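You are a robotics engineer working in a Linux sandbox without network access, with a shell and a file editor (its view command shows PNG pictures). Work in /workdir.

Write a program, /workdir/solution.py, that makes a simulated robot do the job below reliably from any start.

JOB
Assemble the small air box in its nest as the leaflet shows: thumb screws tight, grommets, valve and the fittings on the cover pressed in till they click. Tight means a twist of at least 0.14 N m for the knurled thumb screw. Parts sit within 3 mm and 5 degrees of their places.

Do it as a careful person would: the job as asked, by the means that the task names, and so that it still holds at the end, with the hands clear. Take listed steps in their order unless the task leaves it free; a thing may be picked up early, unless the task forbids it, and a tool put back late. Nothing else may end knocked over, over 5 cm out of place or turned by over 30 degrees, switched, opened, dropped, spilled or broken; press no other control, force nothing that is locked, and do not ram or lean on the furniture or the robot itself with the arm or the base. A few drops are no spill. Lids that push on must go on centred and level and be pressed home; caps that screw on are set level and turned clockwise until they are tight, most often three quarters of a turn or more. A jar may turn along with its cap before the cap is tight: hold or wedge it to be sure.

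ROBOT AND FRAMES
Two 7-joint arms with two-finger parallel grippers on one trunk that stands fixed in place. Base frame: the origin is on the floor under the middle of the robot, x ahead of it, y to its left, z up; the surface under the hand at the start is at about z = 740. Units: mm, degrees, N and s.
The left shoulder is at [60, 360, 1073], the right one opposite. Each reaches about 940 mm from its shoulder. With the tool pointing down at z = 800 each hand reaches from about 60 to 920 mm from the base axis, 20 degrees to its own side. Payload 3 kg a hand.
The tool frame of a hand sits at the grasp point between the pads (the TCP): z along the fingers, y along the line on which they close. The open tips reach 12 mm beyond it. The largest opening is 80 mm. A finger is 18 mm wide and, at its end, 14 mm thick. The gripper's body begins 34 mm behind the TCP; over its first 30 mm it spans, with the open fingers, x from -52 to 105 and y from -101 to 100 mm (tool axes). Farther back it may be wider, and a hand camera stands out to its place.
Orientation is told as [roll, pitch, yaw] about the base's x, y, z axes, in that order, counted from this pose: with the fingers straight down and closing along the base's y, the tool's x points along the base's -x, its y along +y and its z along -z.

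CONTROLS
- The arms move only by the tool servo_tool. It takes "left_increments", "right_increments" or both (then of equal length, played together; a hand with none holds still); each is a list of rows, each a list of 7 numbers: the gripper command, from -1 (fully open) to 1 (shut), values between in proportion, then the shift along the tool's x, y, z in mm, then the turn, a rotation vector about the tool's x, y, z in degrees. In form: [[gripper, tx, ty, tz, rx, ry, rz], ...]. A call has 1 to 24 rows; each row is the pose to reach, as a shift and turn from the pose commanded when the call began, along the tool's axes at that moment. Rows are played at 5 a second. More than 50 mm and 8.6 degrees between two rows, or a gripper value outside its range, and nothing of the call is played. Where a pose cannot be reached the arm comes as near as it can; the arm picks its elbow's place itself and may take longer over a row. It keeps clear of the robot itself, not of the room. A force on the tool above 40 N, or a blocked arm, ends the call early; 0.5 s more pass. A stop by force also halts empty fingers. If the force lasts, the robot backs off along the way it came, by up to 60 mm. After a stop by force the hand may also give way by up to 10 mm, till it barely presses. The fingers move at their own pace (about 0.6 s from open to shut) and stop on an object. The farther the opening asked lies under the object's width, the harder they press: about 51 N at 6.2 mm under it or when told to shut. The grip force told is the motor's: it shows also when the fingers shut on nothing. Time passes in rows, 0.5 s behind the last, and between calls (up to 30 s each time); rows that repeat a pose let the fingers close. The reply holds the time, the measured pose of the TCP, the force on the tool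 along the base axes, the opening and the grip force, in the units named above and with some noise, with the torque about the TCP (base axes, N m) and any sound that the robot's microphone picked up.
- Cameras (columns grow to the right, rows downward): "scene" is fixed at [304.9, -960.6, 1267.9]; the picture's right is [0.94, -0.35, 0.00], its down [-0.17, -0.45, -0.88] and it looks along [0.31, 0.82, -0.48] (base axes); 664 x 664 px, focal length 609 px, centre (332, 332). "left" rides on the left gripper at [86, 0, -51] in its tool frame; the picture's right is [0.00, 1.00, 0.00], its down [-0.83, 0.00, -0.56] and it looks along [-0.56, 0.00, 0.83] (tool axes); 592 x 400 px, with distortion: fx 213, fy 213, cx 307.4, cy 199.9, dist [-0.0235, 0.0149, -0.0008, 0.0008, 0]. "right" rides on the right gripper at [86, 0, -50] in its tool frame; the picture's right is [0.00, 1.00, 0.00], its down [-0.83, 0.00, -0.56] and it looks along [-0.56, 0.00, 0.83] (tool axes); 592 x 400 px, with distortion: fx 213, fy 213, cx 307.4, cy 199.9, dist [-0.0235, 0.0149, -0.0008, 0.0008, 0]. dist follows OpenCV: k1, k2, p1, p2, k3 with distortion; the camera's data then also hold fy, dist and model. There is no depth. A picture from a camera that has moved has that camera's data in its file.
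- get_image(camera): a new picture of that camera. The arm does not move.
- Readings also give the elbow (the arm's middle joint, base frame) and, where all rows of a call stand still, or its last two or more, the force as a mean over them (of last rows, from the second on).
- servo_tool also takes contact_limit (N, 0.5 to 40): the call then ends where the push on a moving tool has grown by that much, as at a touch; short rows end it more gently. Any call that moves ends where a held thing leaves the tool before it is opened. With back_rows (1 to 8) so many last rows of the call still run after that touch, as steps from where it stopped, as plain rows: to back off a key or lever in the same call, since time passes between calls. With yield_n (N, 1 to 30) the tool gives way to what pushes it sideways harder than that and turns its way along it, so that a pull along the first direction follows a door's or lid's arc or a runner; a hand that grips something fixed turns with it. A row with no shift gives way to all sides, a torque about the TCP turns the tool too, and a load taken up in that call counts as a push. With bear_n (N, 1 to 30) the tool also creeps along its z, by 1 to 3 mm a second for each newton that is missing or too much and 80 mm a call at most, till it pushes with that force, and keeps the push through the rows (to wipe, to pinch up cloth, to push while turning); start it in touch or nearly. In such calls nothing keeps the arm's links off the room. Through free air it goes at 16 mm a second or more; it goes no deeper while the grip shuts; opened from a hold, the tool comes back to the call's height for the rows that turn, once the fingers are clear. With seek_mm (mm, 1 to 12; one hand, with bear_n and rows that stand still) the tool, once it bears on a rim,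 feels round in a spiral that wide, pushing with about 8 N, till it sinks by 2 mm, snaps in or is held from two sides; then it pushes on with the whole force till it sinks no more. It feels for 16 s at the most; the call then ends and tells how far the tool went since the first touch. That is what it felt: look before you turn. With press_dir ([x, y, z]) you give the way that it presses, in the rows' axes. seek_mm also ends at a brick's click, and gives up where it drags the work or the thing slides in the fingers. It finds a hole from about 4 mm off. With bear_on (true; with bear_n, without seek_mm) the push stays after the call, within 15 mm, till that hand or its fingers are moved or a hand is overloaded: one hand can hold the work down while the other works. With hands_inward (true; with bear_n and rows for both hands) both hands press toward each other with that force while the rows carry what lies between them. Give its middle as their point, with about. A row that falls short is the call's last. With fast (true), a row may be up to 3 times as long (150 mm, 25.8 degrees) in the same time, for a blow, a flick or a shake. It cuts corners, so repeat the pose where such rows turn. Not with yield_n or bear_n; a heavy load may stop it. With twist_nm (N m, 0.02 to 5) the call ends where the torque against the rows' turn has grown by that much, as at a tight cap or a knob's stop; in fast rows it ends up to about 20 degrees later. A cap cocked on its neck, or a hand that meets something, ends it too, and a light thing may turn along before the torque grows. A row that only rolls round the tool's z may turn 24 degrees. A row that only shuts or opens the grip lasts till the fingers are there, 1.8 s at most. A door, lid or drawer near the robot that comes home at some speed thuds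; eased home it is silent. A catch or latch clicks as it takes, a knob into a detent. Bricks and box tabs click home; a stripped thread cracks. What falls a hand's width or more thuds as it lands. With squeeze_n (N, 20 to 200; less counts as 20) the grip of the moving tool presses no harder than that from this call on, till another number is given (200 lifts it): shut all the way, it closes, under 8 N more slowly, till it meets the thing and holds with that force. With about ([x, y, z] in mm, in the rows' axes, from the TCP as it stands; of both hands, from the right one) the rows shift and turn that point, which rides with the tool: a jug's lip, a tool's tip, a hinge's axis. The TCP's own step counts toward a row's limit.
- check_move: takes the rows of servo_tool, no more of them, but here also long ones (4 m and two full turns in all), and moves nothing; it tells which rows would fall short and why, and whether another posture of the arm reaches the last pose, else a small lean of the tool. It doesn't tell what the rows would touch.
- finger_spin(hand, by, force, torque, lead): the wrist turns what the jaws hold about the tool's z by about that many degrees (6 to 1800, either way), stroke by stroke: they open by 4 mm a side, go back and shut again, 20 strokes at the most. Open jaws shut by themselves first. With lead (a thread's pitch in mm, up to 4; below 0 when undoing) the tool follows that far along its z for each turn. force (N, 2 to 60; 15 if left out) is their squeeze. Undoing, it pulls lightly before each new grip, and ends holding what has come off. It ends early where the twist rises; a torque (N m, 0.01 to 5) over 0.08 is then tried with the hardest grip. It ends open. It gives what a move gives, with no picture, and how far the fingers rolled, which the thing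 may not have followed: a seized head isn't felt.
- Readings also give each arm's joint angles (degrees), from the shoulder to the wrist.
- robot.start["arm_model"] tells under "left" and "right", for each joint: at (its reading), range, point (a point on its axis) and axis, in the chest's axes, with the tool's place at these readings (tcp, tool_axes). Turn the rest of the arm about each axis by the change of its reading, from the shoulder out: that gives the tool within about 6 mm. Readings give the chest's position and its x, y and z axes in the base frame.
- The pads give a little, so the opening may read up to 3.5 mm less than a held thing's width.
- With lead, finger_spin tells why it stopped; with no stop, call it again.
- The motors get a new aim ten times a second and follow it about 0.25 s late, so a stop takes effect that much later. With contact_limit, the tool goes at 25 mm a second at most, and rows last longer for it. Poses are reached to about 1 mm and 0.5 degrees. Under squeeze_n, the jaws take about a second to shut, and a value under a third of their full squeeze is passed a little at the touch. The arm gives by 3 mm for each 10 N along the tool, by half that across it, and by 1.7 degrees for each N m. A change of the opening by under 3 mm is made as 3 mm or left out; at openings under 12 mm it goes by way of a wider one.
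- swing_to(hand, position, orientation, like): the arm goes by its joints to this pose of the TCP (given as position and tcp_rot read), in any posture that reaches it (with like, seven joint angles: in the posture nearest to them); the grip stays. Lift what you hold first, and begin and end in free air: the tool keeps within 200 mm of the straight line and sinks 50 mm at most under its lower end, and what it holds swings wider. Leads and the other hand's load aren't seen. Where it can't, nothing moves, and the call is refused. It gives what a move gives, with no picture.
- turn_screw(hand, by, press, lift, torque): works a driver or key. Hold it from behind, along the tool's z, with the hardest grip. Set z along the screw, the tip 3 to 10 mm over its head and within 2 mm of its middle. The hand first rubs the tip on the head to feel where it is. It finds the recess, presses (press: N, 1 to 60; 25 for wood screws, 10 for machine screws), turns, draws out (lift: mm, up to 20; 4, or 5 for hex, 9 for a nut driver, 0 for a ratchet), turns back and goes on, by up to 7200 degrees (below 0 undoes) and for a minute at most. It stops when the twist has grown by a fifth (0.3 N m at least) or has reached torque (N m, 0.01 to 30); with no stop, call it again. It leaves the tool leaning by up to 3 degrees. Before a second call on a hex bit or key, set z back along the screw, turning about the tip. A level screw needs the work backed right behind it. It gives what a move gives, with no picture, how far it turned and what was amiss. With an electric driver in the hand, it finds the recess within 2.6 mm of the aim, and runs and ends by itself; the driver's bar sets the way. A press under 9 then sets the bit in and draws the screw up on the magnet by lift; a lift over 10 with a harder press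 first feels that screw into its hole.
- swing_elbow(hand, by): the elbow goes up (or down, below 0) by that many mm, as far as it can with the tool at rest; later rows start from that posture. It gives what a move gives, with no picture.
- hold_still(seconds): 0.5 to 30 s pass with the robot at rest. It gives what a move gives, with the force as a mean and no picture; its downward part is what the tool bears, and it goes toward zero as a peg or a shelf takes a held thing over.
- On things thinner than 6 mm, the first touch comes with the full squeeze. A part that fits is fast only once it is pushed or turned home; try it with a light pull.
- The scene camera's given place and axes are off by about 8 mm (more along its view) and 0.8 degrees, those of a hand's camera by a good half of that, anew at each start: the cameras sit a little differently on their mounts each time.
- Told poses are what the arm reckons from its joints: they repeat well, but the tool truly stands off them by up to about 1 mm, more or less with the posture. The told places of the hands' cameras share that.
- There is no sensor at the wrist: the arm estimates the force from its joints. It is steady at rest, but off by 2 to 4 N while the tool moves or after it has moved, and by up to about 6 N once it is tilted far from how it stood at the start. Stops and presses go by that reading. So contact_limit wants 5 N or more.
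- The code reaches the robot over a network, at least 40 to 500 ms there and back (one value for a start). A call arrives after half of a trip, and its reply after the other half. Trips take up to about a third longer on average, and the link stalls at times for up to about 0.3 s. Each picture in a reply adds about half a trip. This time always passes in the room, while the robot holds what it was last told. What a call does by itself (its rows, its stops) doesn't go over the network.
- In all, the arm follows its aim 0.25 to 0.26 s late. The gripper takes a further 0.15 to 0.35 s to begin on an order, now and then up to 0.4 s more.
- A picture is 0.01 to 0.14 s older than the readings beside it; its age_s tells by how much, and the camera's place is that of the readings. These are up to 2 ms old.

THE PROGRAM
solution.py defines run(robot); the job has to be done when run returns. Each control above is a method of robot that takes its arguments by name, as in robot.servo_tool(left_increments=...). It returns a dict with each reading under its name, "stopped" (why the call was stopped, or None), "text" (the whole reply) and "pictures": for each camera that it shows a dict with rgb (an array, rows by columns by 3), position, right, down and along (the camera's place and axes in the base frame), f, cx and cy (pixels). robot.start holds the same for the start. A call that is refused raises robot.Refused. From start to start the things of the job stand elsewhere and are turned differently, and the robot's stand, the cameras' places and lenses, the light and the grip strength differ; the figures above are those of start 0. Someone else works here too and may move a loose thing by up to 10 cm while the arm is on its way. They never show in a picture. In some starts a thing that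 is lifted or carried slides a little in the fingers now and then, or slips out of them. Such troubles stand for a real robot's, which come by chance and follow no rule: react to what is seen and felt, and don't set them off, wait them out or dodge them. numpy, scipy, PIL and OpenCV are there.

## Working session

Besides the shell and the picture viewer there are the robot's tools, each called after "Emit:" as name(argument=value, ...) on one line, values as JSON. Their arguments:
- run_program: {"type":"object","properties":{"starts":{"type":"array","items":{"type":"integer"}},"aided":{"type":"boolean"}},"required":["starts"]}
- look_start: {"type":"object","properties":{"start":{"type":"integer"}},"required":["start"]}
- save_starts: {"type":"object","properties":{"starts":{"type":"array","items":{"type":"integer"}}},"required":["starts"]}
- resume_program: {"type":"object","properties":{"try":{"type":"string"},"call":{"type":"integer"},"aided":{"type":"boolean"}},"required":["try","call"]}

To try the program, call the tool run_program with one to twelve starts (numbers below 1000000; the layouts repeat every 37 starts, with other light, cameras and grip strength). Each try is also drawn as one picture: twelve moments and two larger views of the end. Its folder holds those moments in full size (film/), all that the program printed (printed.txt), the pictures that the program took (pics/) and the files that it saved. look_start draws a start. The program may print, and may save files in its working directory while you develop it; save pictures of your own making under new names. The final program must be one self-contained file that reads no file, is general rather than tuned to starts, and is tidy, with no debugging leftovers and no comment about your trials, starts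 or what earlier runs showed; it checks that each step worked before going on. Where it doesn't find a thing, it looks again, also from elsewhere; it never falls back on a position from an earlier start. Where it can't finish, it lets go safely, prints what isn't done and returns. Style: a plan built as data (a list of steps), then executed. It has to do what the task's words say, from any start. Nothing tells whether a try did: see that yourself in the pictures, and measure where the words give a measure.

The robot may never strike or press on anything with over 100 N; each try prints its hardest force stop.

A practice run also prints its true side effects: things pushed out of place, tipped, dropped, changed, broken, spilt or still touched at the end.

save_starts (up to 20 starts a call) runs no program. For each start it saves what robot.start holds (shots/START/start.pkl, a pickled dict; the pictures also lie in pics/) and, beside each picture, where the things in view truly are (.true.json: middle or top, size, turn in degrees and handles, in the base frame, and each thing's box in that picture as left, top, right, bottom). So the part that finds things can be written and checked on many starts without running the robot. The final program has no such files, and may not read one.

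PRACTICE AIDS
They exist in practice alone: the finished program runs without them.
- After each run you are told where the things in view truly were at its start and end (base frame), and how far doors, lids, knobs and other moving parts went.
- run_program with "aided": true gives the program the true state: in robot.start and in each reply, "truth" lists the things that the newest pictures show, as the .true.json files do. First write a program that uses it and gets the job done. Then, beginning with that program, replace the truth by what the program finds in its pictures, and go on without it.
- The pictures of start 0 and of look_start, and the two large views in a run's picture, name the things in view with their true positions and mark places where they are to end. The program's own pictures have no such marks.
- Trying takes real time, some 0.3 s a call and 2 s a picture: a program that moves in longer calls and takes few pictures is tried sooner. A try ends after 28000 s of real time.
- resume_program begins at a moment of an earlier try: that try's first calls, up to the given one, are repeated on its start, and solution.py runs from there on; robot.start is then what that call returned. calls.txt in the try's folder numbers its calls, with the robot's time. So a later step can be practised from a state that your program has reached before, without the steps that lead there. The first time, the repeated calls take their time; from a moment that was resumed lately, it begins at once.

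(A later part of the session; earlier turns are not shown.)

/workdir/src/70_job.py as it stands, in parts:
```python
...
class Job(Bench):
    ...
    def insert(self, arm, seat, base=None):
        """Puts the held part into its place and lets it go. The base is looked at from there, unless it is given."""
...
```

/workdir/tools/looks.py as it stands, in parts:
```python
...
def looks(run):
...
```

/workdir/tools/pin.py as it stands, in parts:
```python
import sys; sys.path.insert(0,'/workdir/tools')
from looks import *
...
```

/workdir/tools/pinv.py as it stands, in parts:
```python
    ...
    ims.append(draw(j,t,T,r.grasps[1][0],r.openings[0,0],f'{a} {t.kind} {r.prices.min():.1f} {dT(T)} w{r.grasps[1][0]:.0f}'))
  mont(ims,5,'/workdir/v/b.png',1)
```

```bash
cd /workdir && cat > /tmp/a.py <<'E'
import sys; sys.path.insert(0,'/workdir/tools')
from looks import *
L=looks('027_start0')
ims=[]
for c in (503,513,584,618,642,652,663,730):
    x=[x for x in L if x['call']<=c][-1]
    im=cv2.imread(x['png']); cv2.putText(im,str(x['call']),(5,20),0,.7,(0,0,255),2); ims.append(im)
cv2.imwrite('/workdir/v/b.png',np.vstack([np.hstack(ims[i:i+2]) for i in range(0,8,2)]))
E
python3 /tmp/a.py
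```

```text
(no output)
```

View /workdir/v/b.png

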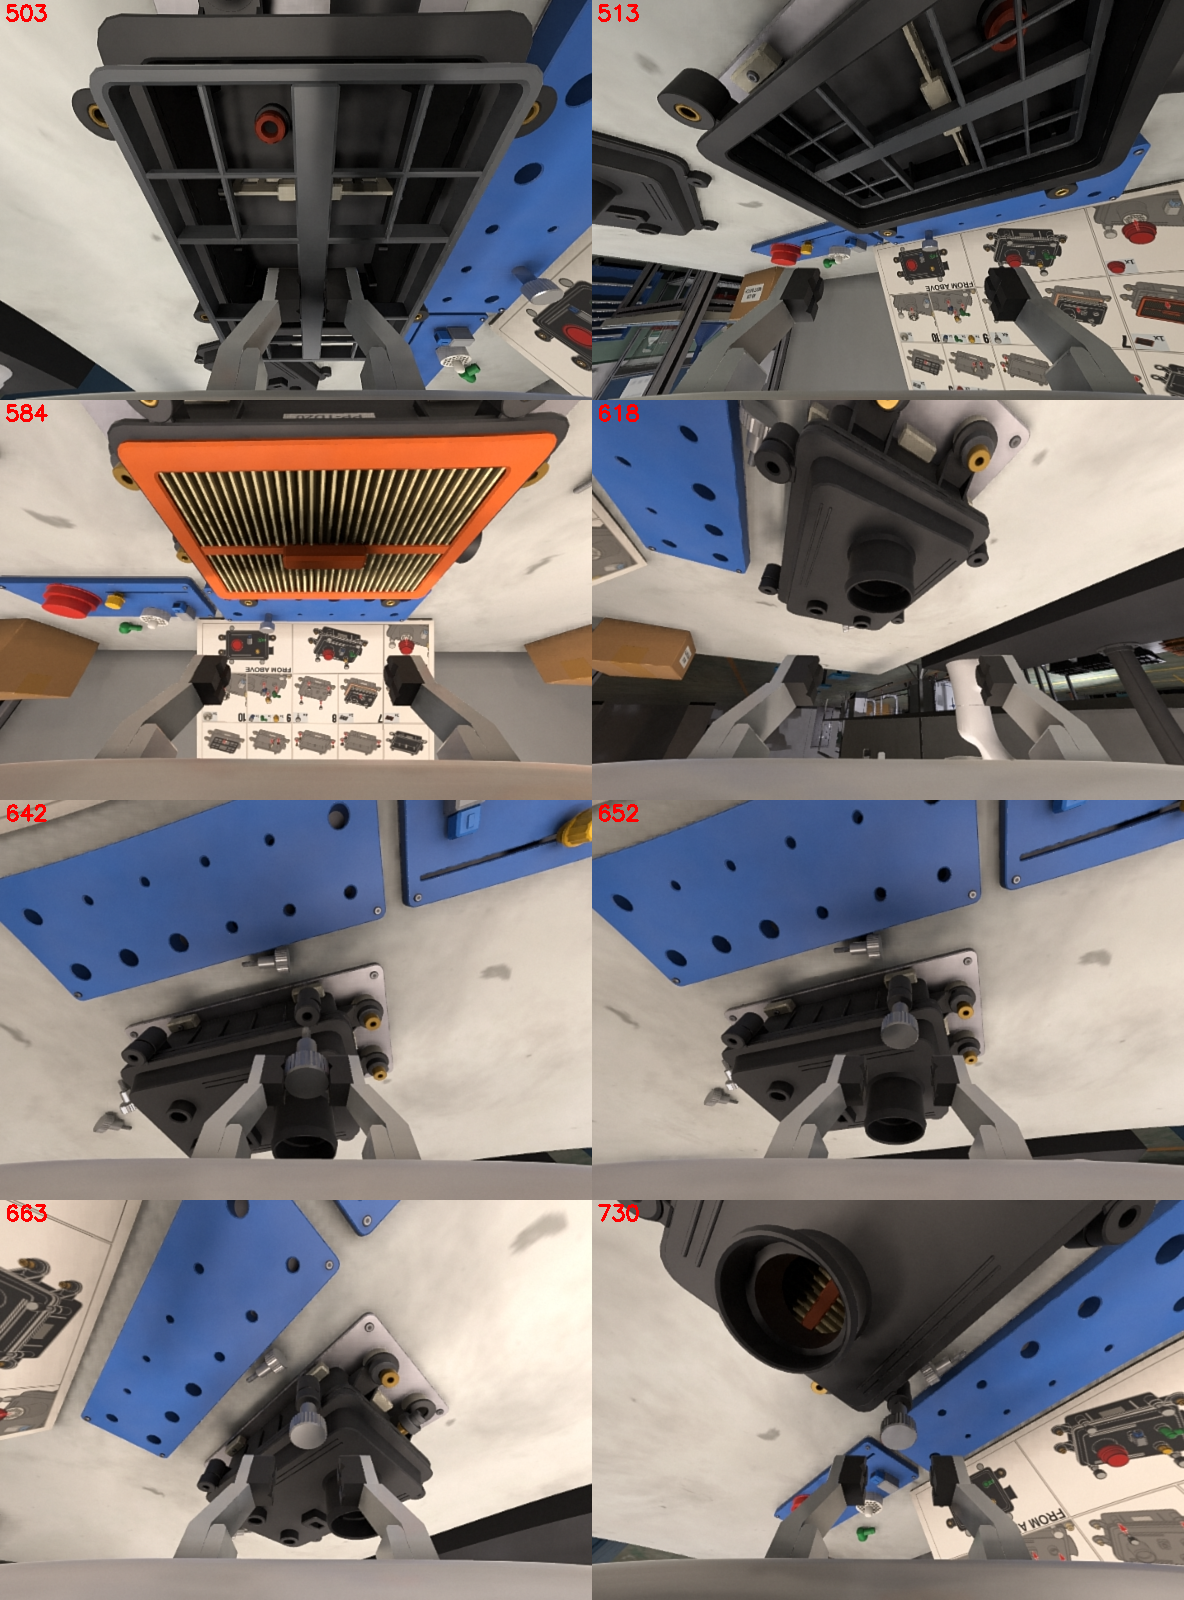

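```bash
cd /workdir && grep -c "heard pop" runs/02[3-7]*/log.txt; grep -h heard runs/02[3-7]*/log.txt | sed 's/.*heard//' | sort | uniq -c; sed -n '/STEP 10 /,/STEP 15 /p' runs/027_start1/log.txt | cut -c1-200
```

```text
runs/024_start1/log.txt:0
runs/024_start2/log.txt:0
runs/025_start0/log.txt:0
runs/025_start1/log.txt:0
runs/025_start5/log.txt:0
runs/026_start0/log.txt:0
runs/026_start1/log.txt:0
runs/026_start16/log.txt:0
runs/026_start3/log.txt:0
runs/026_start31/log.txt:0
runs/026_start5/log.txt:0
runs/026_start7/log.txt:0
runs/026_start9/log.txt:0
runs/027_start0/log.txt:5
runs/027_start1/log.txt:0
runs/027_start16/log.txt:0
runs/027_start3/log.txt:1
runs/027_start31/log.txt:0
runs/027_start5/log.txt:0
runs/027_start7/log.txt:0
runs/027_start9/log.txt:0
      6  pop
     38  snap
[456 758s] STEP 10 fit_part cover cpu 48
[462 768s]   measured cover[ 424.3 -340.4  769.6] t0 s0.62 local [ 290.1 -135.5   29.6] moved 0.8 0 (was s0.65)
[462 768s]   way R w44/58 u15y77-u15y-180 t0 (0.2/0.3)
[464 771s]     sighted housing [ 0.5 -0.   0.1] 0.1 s0.63 n1
[470 782s]     feel -0.6 z793.5 xy[-0.4  0.1] 
[473 785s]     load [0.  0.2 0.2] [-0.1 -0.4  0.2] s0.67 w45.8 gf47.8
[473 785s]   insert
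[476 790s]     load [-0.3 -0.   0.1] [ 0.2 -0.1  0. ] s0.62 w45.8 gf47.8
[479 795s]     feel 6.3 z861.6 xy[-0.6 -0.3] touch
[480 795s]      stopped: stopped in row 3 (right hand): it sank and bears again, or is held from two sides; the commanded pose is now the measured one
[480 806s]     bear(10, 3){'seek_mm': 3} d[ 1.6 -2.8 -9.7] z851.9 F[-1.7 -0.2 -1.7]
[482 809s]   released at [ 3.   0.2 58.8] tilt 0.2
[489 817s]     sighted housing [ 0.6 -0.3 -0.1] 0.0 s0.50 n3
[489 817s] !! fit_part: the cover lies 3.3 mm and 0.1 degrees off its place
[496 833s]   measured cover[561.9 -53.2 832.4] t0 s0.57 local [ 3.   2.2 92.4] moved 0.4 0 (was s0.62)
[496 833s]   way L w44/58 u0y0-d0y0 t0 (0.2/0.7)
[498 836s]     sighted housing [ 0.1 -0.3 -0.1] 0.1 s0.62 n1
[504 843s]     feel -0.4 z856.6 xy[0.2 0.2] 
[507 846s]     load [-0.1 -0.4 -0. ] [-0.2 -0.2  0.2] s0.56 w45.8 gf47.7
[507 846s]   insert
[510 849s]     load [ 0.1 -0.1  0.1] [ 0.  0. -0.] s0.54 w45.8 gf47.6
[514 855s]     feel 1.2 z856.4 xy[-0.1  0.4] 
[516 857s]   released at [-0.3 -0.1 63.5] tilt 0.3
[524 869s]     sighted housing [ 0.4 -0.4  0.1] 0.0 s0.54 n3
[524 869s]   seat ok [-1.1 -0.6  0.4] tilt 0.0 yaw -0.0
[525 870s] STEP 11 fit_part screw cpu 52
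[531 880s]   measured screw[747.8  21.4 765.1] t0 s0.54 local [-71.6 188.   25.1] moved 0.3 0 (was s0.60)
[531 880s]   way L w21/35 d0y30-d0y180 t0 (0.1/0.1)
[537 889s]     feel 0.4 z787.3 xy[0.2 0.3] 
[540 892s]     load [-0.2 -0.1  0.6] [ 0.3  0.1 -0. ] s0.48 w20.8 gf38.3
[540 892s]   insert
[543 898s]     load [-0.3 -0.1  0.2] [-0.1  1.2  0. ] s0.67 w20.8 gf37.6
[543 898s]     sighted cover [ 0.  -0.6 -0.1] 0.1 s0.50 n1
[547 904s]     feel -0.6 z846.2 xy[-0.6 -0.8] 
[549 906s]   released at [70.4 76.  61.6] tilt 0.4
[550 907s] STEP 12 run_down screw cpu 53
[553 910s]     sighted cover [ 0.5 -0.7  0.4] -0.2 s0.50 n1
[555 914s]     feel -0.4 z845.1 xy[ 0.  -0.4] 
[556 977s]     spin 1060.0 z843.7
[557 1039s]     spin 900.0 z842.2
[558 1039s]      stopped: the twist at the wrist rose to the torque asked for
[558 1061s]     spin 22.0 z842.0
[560 1062s] STEP 13 fit_part screw cpu 54
[569 1082s]   measured screw[672.9 -72.2 765.2] t5 s0.60 local [ 22.  113.2  25.2] moved 2.5 5 (was s0.56)
[569 1082s]   way R w21/35 d10y-180-d15y-0 t0 (0.1/0.2)
[577 1098s]     feel -0.2 z786.7 xy[ 0.1 -0.1] 
[580 1101s]     load [-0.   0.2  0.1] [-0.1 -0.9  0.1] s0.73 w20.6 gf36.4
[580 1101s]   insert
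[584 1109s]     load [-0.2  0.2  0.2] [ 0.5  0.2 -0.1] s0.62 w20.6 gf36.0
[584 1109s]     sighted cover [ 0.9 -1.2 -0.1] -0.1 s0.43 n1
[588 1112s]     load [-0.2 -0.1  0.1] [-0.1  0.   0. ] s0.62 w20.6 gf36.1
[588 1112s]     sighted cover [ 0.6 -1.  -0.1] -0.0 s0.45 n1
[592 1118s]     feel 11.4 z857.1 xy[0.1 0.3] touch
[593 1118s]      stopped: stopped in row 3 (right hand): it sank and bears again, or is held from two sides; the commanded pose is now the measured one
[593 1121s]     bear(10, 3){'seek_mm': 3} d[  0.1  -0.1 -11.6] z845.5 F[0.1 0.  0.7]
[595 1123s]   released at [-70.1 -76.9  62.1] tilt 0.5
[596 1124s] STEP 14 run_down screw cpu 56
[599 1127s]     sighted cover [ 0.4 -0.8  0. ] -0.1 s0.47 n1
[603 1132s]     feel 0.5 z846.2 xy[ 0.1 -0.5] 
[604 1196s]     spin 1000.0 z844.5
[605 1257s]     spin 900.0 z843.0
[606 1257s]      stopped: the twist at the wrist rose to the torque asked for
[606 1280s]     spin 64.0 z842.7
[608 1282s] STEP 15 fit_part screw cpu 56
```

```bash
cd /workdir && sed -n '/STEP 19 /,$p' runs/027_start1/log.txt | cut -c1-200 | head -130
```

```text
[730 1780s] STEP 19 tighten screw cpu 69
[733 1782s]     sighted cover [ 1.2 -0.5  0.1] 0.0 s0.55 n1
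[737 1788s]     feel 0.4 z841.3 xy[-0.  -0.2] 
[739 1789s]      stopped: stopped in row 8 (left hand): the torque grew by the amount asked; the commanded pose is now the measured one
[749 1802s] !!    twist -0.162 True
[751 1804s] STEP 20 tighten screw cpu 70
[755 1814s]     sighted cover [ 0.6 -0.8  0.3] -0.2 s0.45 n1
[759 1820s]     feel -0.2 z841.0 xy[-0.6  0.1] 
[761 1821s]      stopped: stopped in row 4 (right hand): the torque grew by the amount asked; the commanded pose is now the measured one
[771 1832s] !!    twist -0.08 True
[773 1834s] STEP 21 tighten screw cpu 70
[777 1843s]     sighted cover [ 0.6 -0.6 -0.3] -0.4 s0.54 n1
[781 1848s]     feel -0.6 z840.1 xy[ 0.2 -0.1] 
[783 1850s]      stopped: stopped in row 3 (left hand): the torque grew by the amount asked; the commanded pose is now the measured one
[793 1859s] !!    twist -0.103 True
[795 1861s] STEP 22 tighten screw cpu 70
[798 1865s]     sighted cover [ 1.  -0.8  0.1] -0.6 s0.55 n1
[802 1870s]     feel -0.3 z840.6 xy[-0.6 -0.7] 
[804 1872s]      stopped: stopped in row 6 (left hand): the torque grew by the amount asked; the commanded pose is now the measured one
[814 1884s] !!    twist -0.115 True
[816 1886s] STEP 23 fit_part bung cpu 70
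[824 1898s]   measured bung[663.7  72.  749.4] t98 s0.34 local [-122.3  103.9    9.4] moved 1.5 68 (was s0.39)
[824 1898s]   way L* w21/31 u22y3-u20r7y6 t98 (1.7/6.0)
[831 1914s]     feel 0.9 z757.5 xy[-0.6 -0.1] 
[834 1917s]     load [-0.1 -0.1  0.2] [-0.1  2.5 -0.2] s0.32 w16.5 gf28.5
[834 1917s]   set_down
[837 1924s]     feel 0.5 z761.7 xy[-0.3 -0. ] 
[839 1926s]   released at [-287.1  -10.3   15.2] tilt 97.7
[846 1937s]   measured bung[538.6 246.4 748.6] t98 s0.26 local [-296.7  -21.2    8.6] moved 8.5 158 (was s0.32)
[846 1937s] !! fit_part: the bung is not where it was thought to be
[847 1939s]   search bung [539.4 239.8 753.8]
[863 1958s]   stock(8 views): bung[538.6 249.6 748.6] t90 s0.56 | missing []
[871 1975s]   measured bung[538.9 249.8 748.7] t86 s0.52 local [-300.   -20.8    8.7] moved 0.4 4 (was s0.56)
[871 1975s]   way R w16/30 d19y0-u67y105 t0 (0.6/1.9)
[878 1990s]     feel -0.4 z756.1 xy[-0.5 -0.1] 
[881 1993s]     load [0.  0.1 0.3] [0.1 0.3 0.3] s0.68 w15.8 gf28.0
[881 1993s]   insert
[884 2000s]     load [-0.1 -0.1 -0.4] [ 0.1 -5.2  0.2] s0.64 w15.8 gf28.1
[884 2000s]     sighted cover [ 1.  -1.1 -0.1] -0.5 s0.69 n1
[888 2003s]     load [-0.1 -0.1  0.2] [ 0.  -0.2  0.1] s0.68 w15.8 gf28.0
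[888 2003s]     sighted cover [ 1.3 -1.1 -0. ] -0.4 s0.68 n1
[892 2009s]     feel 7.0 z858.7 xy[ 0.5 -0.4] touch
[893 2009s]      stopped: stopped in row 3 (right hand): it sank and bears again, or is held from two sides; the commanded pose is now the measured one
[893 2018s]     bear(20, 3){'seek_mm': 3} d[-0.8  0.8 -2.1] z856.6 F[-1.2  0.7  0.9]
[895 2020s]   released at [-47.2  28.8  92.9] tilt 1.2
[895 2020s]   press, top at 860.4
[898 2028s]     feel 9.6 z866.1 xy[-0.8 -0.3] touch
[899 2028s]      heard snap
[899 2030s]     bear(30, 8) d[ 0.8  0.4 -5.5] z860.6 F[-7.  -0.5 25.4]
[901 2032s] STEP 24 fit_part elbow cpu 79
[910 2048s]   measured elbow[ 842.1 -392.6  748.4] t90 s0.58 local [342.4 282.3   8.4] moved 0.5 0 (was s0.60)
[910 2048s]   way R w30/44 d8y62-d15y0 t90 (1.0/1.0) > L w34/48 u52y90-d30y180 t0 (2.3/2.5)
[915 2062s]     feel -0.3 z756.6 xy[ 0.4 -0.2] 
[918 2065s]     load [-0.4  0.4  0.6] [ 1.4 -0.4  0.4] s0.54 w30.1 gf35.8
[918 2065s]   set_down
[921 2074s]     feel 1.7 z756.6 xy[ 0.1 -0.2] 
[923 2076s]   released at [-274.6  -28.1    9. ] tilt 89.8
[934 2099s]   measured elbow[541.3 239.8 748.5] t90 s0.50 local [-290.1  -18.4    8.5] moved 1.6 1 (was s0.54)
[934 2099s]   way L w34/48 d6r6y-89-d0y-90 t90 (0.3/0.3) > R w34/48 u52y90-d30y180 t0 (2.3/2.5)
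[940 2114s]     feel -0.4 z757.5 xy[ 0.1 -0.1] 
[943 2117s]     load [ 0.3 -0.   0.4] [-1.  -2.3  0.4] s0.57 w33.3 gf38.0
[943 2117s]   set_down
[946 2125s]     feel 1.8 z758.9 xy[ 0.1 -0.2] touch
[948 2127s]   released at [  65.4 -248.1    9.2] tilt 90.0
[958 2150s]   measured elbow[ 321.6 -100.9  748.2] t90 s0.55 local [  50.6 -238.2    8.2] moved 2.0 1 (was s0.57)
[958 2150s]   way L w34/48 d9r9y-89-d0y-90 t90 (0.4/0.4) > L w34/48 u52y90-d30y180 t0 (2.3/2.5)
[964 2167s]     feel -0.0 z759.4 xy[0.6 0.6] 
[967 2170s]     load [ 0.1  0.1 -0. ] [-0.9 -0.2  0.1] s0.52 w32.9 gf37.2
[967 2170s]   set_down
[970 2177s]     feel 2.0 z760.9 xy[-0.6  0.3] touch
[972 2180s]   released at [-275.1  -28.8    9.3] tilt 89.9
[982 2198s]   measured elbow[541.5 239.4 748.5] t90 s0.50 local [-289.7  -18.2    8.5] moved 2.6 2 (was s0.52)
[982 2198s]   way L w34/48 d6r6y-88-d0y-90 t90 (0.3/0.3) > R w34/48 u52y90-d30y180 t0 (2.3/2.5)
[989 2214s]     feel 0.1 z758.0 xy[ 0.3 -0.2] 
[992 2216s]     load [0.4 0.1 0.5] [-0.7 -2.7 -0.2] s0.56 w33.1 gf37.6
[992 2216s]   set_down
[995 2224s]     feel 1.8 z759.7 xy[-0.2  0.5] 
[997 2226s]   released at [  64.7 -248.4    9.1] tilt 90.2
[1007 2249s]   measured elbow[ 321.1 -100.   748.4] t90 s0.61 local [  49.7 -238.7    8.4] moved 1.7 1 (was s0.56)
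[1007 2249s]   way L w34/48 d7r7y-89-d0y-90 t90 (0.3/0.3) > L w34/48 u52y90-d30y180 t0 (2.3/2.5)
[1014 2267s]     feel 0.1 z759.9 xy[ 0.1 -0.5] 
[1017 2269s]     load [0.3 0.  0.3] [-1.2 -1.9  0.6] s0.54 w32.5 gf37.3
[1017 2269s]   set_down
[1020 2277s]     feel 2.1 z761.9 xy[0.  0.6] touch
[1022 2279s]   released at [-275.3  -28.2    9.5] tilt 90.1
[1031 2296s]   measured elbow[541.2 239.6 748.4] t90 s0.50 local [-289.8  -18.5    8.4] moved 1.9 2 (was s0.54)
[1031 2296s]   way L w34/48 d7r7y-88-d0y-90 t90 (0.3/0.3) > R w34/48 u52y90-d30y180 t0 (2.3/2.5)
[1038 2312s]     feel -0.5 z759.2 xy[ 0.2 -0.2] 
[1041 2315s]     load [0.4 0.1 0.7] [-0.8 -2.   0. ] s0.57 w33.1 gf37.4
[1041 2315s]   set_down
[1044 2323s]     feel 1.7 z760.9 xy[ 0.4 -1. ] 
[1046 2325s]   released at [  66.2 -247.8    9. ] tilt 90.0
[1056 2348s]   measured elbow[ 321.3 -101.2  748.5] t90 s0.57 local [  50.9 -238.5    8.5] moved 1.2 1 (was s0.57)
[1056 2348s] !! fit_part: the elbow does not come to lie as needed
[1063 2359s]   measured elbow[ 321.5 -101.   748.4] t90 s0.59 local [  50.7 -238.3    8.4] moved 0.2 0 (was s0.57)
[1063 2359s]   way L w34/48 d7r7y-89-d0y-90 t90 (0.3/0.3) > L w34/48 u52y90-d30y180 t0 (2.3/2.5)
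[1071 2380s]     feel 0.4 z760.1 xy[0.1 0.2] 
[1074 2383s]     load [ 0.2  0.  -0.3] [-1.  -1.5 -0. ] s0.55 w32.7 gf36.9
[1074 2383s]   set_down
[1077 2391s]     feel 2.4 z761.7 xy[-0.1  0. ] touch
[1079 2393s]   released at [-274.7  -28.3    9.9] tilt 90.3
[1088 2410s]   measured elbow[541.8 238.5 747.8] t92 s0.59 local [-288.8  -17.9    7.8] moved 3.2 3 (was s0.55)
[1088 2410s]   way L w34/48 d7r6y-88-d0y-90 t90 (0.3/0.3) > R w34/48 u52y90-d30y180 t0 (2.3/2.5)
[1095 2426s]     feel 0.4 z759.3 xy[ 0.8 -0.4] 
[1098 2428s]     load [ 0.2  0.1 -0.3] [-1.8 -0.3  0.8] s0.55 w33.1 gf37.8
[1098 2428s]   set_down
[1101 2437s]     feel 1.4 z760.5 xy[ 0.8 -0.1] 
[1103 2439s]   released at [  65.3 -247.6    8.8] tilt 90.1
[1113 2462s]   measured elbow[ 322.5 -100.3  748.4] t90 s0.57 local [  50.  -237.3    8.4] moved 2.0 1 (was s0.55)
[1113 2462s]   way L w34/48 d7r7y-90-d0y-90 t90 (0.3/0.3) > L w34/48 u52y90-d30y180 t0 (2.3/2.5)
[1120 2479s]     feel -0.0 z759.7 xy[ 0.2 -0.2] 
[1123 2482s]     load [ 0.1  0.2 -0.2] [-1.4 -1.8  0.7] s0.55 w32.9 gf37.3
[1123 2482s]   set_down
[1126 2490s]     feel 2.2 z761.0 xy[0.1 0.5] touch
[1128 2492s]   released at [-275.3  -28.2    9.5] tilt 89.9
[1137 2508s]   measured elbow[541.8 239.3 748.4] t90 s0.48 local [-289.5  -17.9    8.4] moved 2.5 3 (was s0.55)
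[1137 2508s]   way L w34/48 d7r7y-87-d0y-90 t90 (0.3/0.3) > R w34/48 u52y90-d30y180 t0 (2.3/2.5)
[1143 2523s]     feel -0.1 z757.7 xy[-0.1 -0.3] 
[1146 2526s]     load [ 0.3 -0.1  0.4] [-0.9 -2.4  0. ] s0.56 w33.4 gf38.1
[1146 2526s]   set_down
[1149 2534s]     feel 1.8 z759.2 xy[-0.3  0.6] touch
[1151 2536s]   released at [  64.6 -248.6    9.1] tilt 89.8
[1161 2559s]   measured elbow[ 321.6 -100.6  748.4] t90 s0.60 local [  50.3 -238.2    8.4] moved 2.4 0 (was s0.56)
[1161 2559s]   way L w34/48 d7r7y-90-d0y-90 t90 (0.4/0.4) > L w34/48 u52y90-d30y180 t0 (2.3/2.5)
[1168 2576s]     feel 0.2 z759.9 xy[ 0.3 -0.3] 
[1171 2579s]     load [ 0.2 -0.  -0. ] [-1.  -1.8 -0. ] s0.55 w32.7 gf37.4
[1171 2579s]   set_down
[1174 2586s]     feel 2.0 z761.5 xy[0.7 0. ] touch
[1176 2589s]   released at [-274.7  -27.5    9.5] tilt 90.4
[1185 2605s]   measured elbow[542.4 238.6 748.5] t90 s0.52 local [-288.9  -17.3    8.5] moved 2.4 2 (was s0.55)
```

```bash
cd /workdir && ls runs | head -40 | tr '\n' ' '; for r in 009 010 011; do echo == $r; cat runs/${r}_*/printed.txt | cut -c1-220 | head -40; done
```

```text
003_start6 004_start0 005_start0 006_start0 006_start37 007_start0 008_start0 009_start0 010_start0 011_start0 012_start0 013_start0 014_start0 015_start0 016_start0 017_start0 018_start0 018_start1 018_start2 018_start3 019_start10 019_start11 019_start12 019_start13 019_start14 019_start15 019_start4 019_start5 019_start6 019_start7 019_start8 019_start9 020_start16 020_start17 020_start18 020_start19 020_start20 020_start21 020_start22 020_start23 == 009
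grip: t=15 p [523.3 140.4 763.9] F [0.3 0.5 0.3] w 12.7 gf 20.2 {}
Traceback (most recent call last):
  File "solution.py", line 653, in run
    pick(L,tool((523,140,740+23.5),-90),21.6); pic(L,'grommet held')
                                               ~~~^^^^^^^^^^^^^^^^^^
  File "solution.py", line 632, in pic
    v=a.look(); d=dict(a.reply['pictures'][a.side]); d.update(p=a.pose[:3,3],Rt=a.pose[:3,:3],q=a.joints,w=a.opening,side=a.side,tag=tag); PICS.append(d); pickle.dump(PICS,open('views.pkl','wb')); return v
  File "solution.py", line 624, in look
    reply = self.read(self.robot.get_image(camera=self.side))
  File "solution.py", line 591, in read
    rpy = Rotation.from_euler("xyz", reply[self.side + "_tcp_rot"], degrees=True)
                                     ~~~~~^^^^^^^^^^^^^^^^^^^^^^^^
KeyError: 'left_tcp_rot'
== 010
grip: t=15 p [523.6 139.7 762.9] F [0.4 1.2 0.8] w 18.1 gf 2.6 {}
[610.5 -48.3 739.2] 0.4684031095226283
seat [576.5  69.7 777.4]
lower: t=27 p [576.9  69.6 780.9] F [ 1.1 -0.3  1.5] w 20.0 gf 15.8 {'stopped': "stopped in row 11 (left hand): the force on the tool changed by as much as was asked; the commanded pose now lies on the row's line, as far
bear15: t=29 p [577.   69.4 780.6] F [-2.1  1.7 15. ] w 20.0 gf 15.7 {}
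bear30: t=32 p [577.2  69.  778.5] F [-8.   6.4 30.7] w 20.0 gf 15.4 {}
touch: t=43 p [576.9  69.7 788.9] F [-0.3  1.4  5.6] w 0.0 gf 9.1 {}
press: t=46 p [576.7  70.1 787.4] F [-8.8  6.8 29.7] w 0.0 gf 9.2 {'heard': 'snap'}
grip: t=58 p [490.5 -80.  770.4] F [0.9 0.4 1.2] w 12.8 gf 30.2 {}
seat [576.5  69.7 784.8]
lower: t=66 p [576.6  70.6 805.2] F [0.4 0.4 0.8] w 12.8 gf 30.1 {'stopped': "stopped in row 4 (left hand): the force on the tool changed by as much as was asked; the commanded pose now lies on the row's line, as far alo
bear15: t=69 p [577.1  69.2 804.4] F [-1.8 -0.4 14.7] w 12.8 gf 29.8 {}
bear30: t=72 p [577.2  69.5 787.5] F [-6.8  2.6 29.9] w 12.8 gf 29.8 {}
touch: t=83 p [577.3  69.2 795.6] F [-1.5  1.5  6.7] w 0.0 gf 39.0 {}
press: t=85 p [577.5  69.2 795.5] F [-8.3  6.6 30.3] w 0.0 gf 39.2 {}
grip: t=97 p [624.7 107.8 763.2] F [-0.5  0.4 -0.4] w 14.4 gf 21.0 {}
[609.9 -48.7 739.7] 0.4621653478593482
seat [587.8   7.2 774. ]
lower: t=109 p [588.2   7.  780.2] F [ 1.1  0.7 -0.4] w 14.8 gf 24.2 {'stopped': "stopped in row 8 (left hand): the force on the tool changed by as much as was asked; the commanded pose now lies on the row's line, as far
touch: t=119 p [588.2   6.6 788.6] F [-1.1 -0.4  5.2] w 0.0 gf 27.9 {}
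press: t=120 p [588.3   6.9 782.7] F [0.7 1.  1.3] w 0.1 gf 0.5 {'stopped': 'stopped in row 4 (left hand): the force on the tool passed its limit at 40 N (the readings are from after the stop); the commanded pose is now 
grip: t=137 p [ 625.1 -568.   765.3] F [0.8 0.3 0.6] w 11.3 gf 23.8 {}
[609.2 -49.6 740.3] 0.5069700441066536
seat [609.2 -31.6 775.8]
lower: t=153 p [609.5 -31.4 776.1] F [ 1.7 -0.6  1.5] w 11.2 gf 29.7 {'stopped': "stopped in row 22 (right hand): the force on the tool changed by as much as was asked; the commanded pose now lies on the row's line, as f
bear15: t=156 p [610.1 -31.2 776.1] F [-1.5 -4.7 15.6] w 11.2 gf 30.0 {}
== 011
grip: t=174 p [715.2 353.2 772.7] F [1.1 0.2 1.1] w 18.8 gf 3.9 {}
housing [609.2 -49.6 740.1] yaw -89.83 0.43
lower: t=192 p [ 575.6 -167.9  782.3] F [ 1.2 -0.3  0.7] w 21.1 gf 24.8 {'stopped': "stopped in row 13 (left hand): the force on the tool changed by as much as was asked; the commanded pose now lies on the row's line, as
touch: t=199 p [ 575.4 -168.3  789.3] F [0.2 1.2 5.6] w 0.0 gf 6.9 {}
press12: t=200 p [ 575.9 -168.7  789.2] F [-2.   3.4 12.5] w 0.0 gf 7.1 {}
press18: t=202 p [ 576.2 -168.9  789.1] F [-4.1  5.3 18.1] w 0.0 gf 7.5 {}
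press24: t=204 p [ 576.4 -168.9  789.1] F [-3.9  5.7 23.5] w 0.0 gf 7.4 {}
press30: t=205 p [ 575.9 -168.6  787.9] F [-9.4  8.7 30.2] w 0.0 gf 7.2 {'heard': 'snap'}
Traceback (most recent call last):
  File "solution.py", line 668, in run
    G=tool(P[:3,3]+g*Z,heading(P)); pick(L,G,w); rel=inverse(G)@P
                                    ~~~~^^^^^^^
  File "solution.py", line 643, in pick
    over(a,up(T,30),opening=w+14); a.move(T,speed=60); a.settle(T); a.jaws(w-3.5 if w in(21.6,15.5) else 0,squeeze_n=force); say(a,'grip'); a.move(up(T,30),speed=80)
    ~~~~^^^^^^^^^^^^^^^^^^^^^^^^^
  File "solution.py", line 641, in over
    a.play(between(a.pose,p)+between(p,q)+between(q,T,30)+[T],opening); a.settle(T)
                                                                        ~~~~~~~~^^^
  File "solution.py", line 618, in settle
    self.play([pose, pose])
    ~~~~~~~~~^^^^^^^^^^^^^^
  File "solution.py", line 606, in play
    reply = self.read(self.robot.servo_tool(**self.rows(poses[first:first + 24]), **options))
                      ~~~~~~~~~~~~~~~~~~~~~^^^^^^^^^^^^^^^^^^^^^^^^^^^^^^^^^^^^^^^^^^^^^^^^^
Refused: row 1 steps farther than a row can; nothing moved
```

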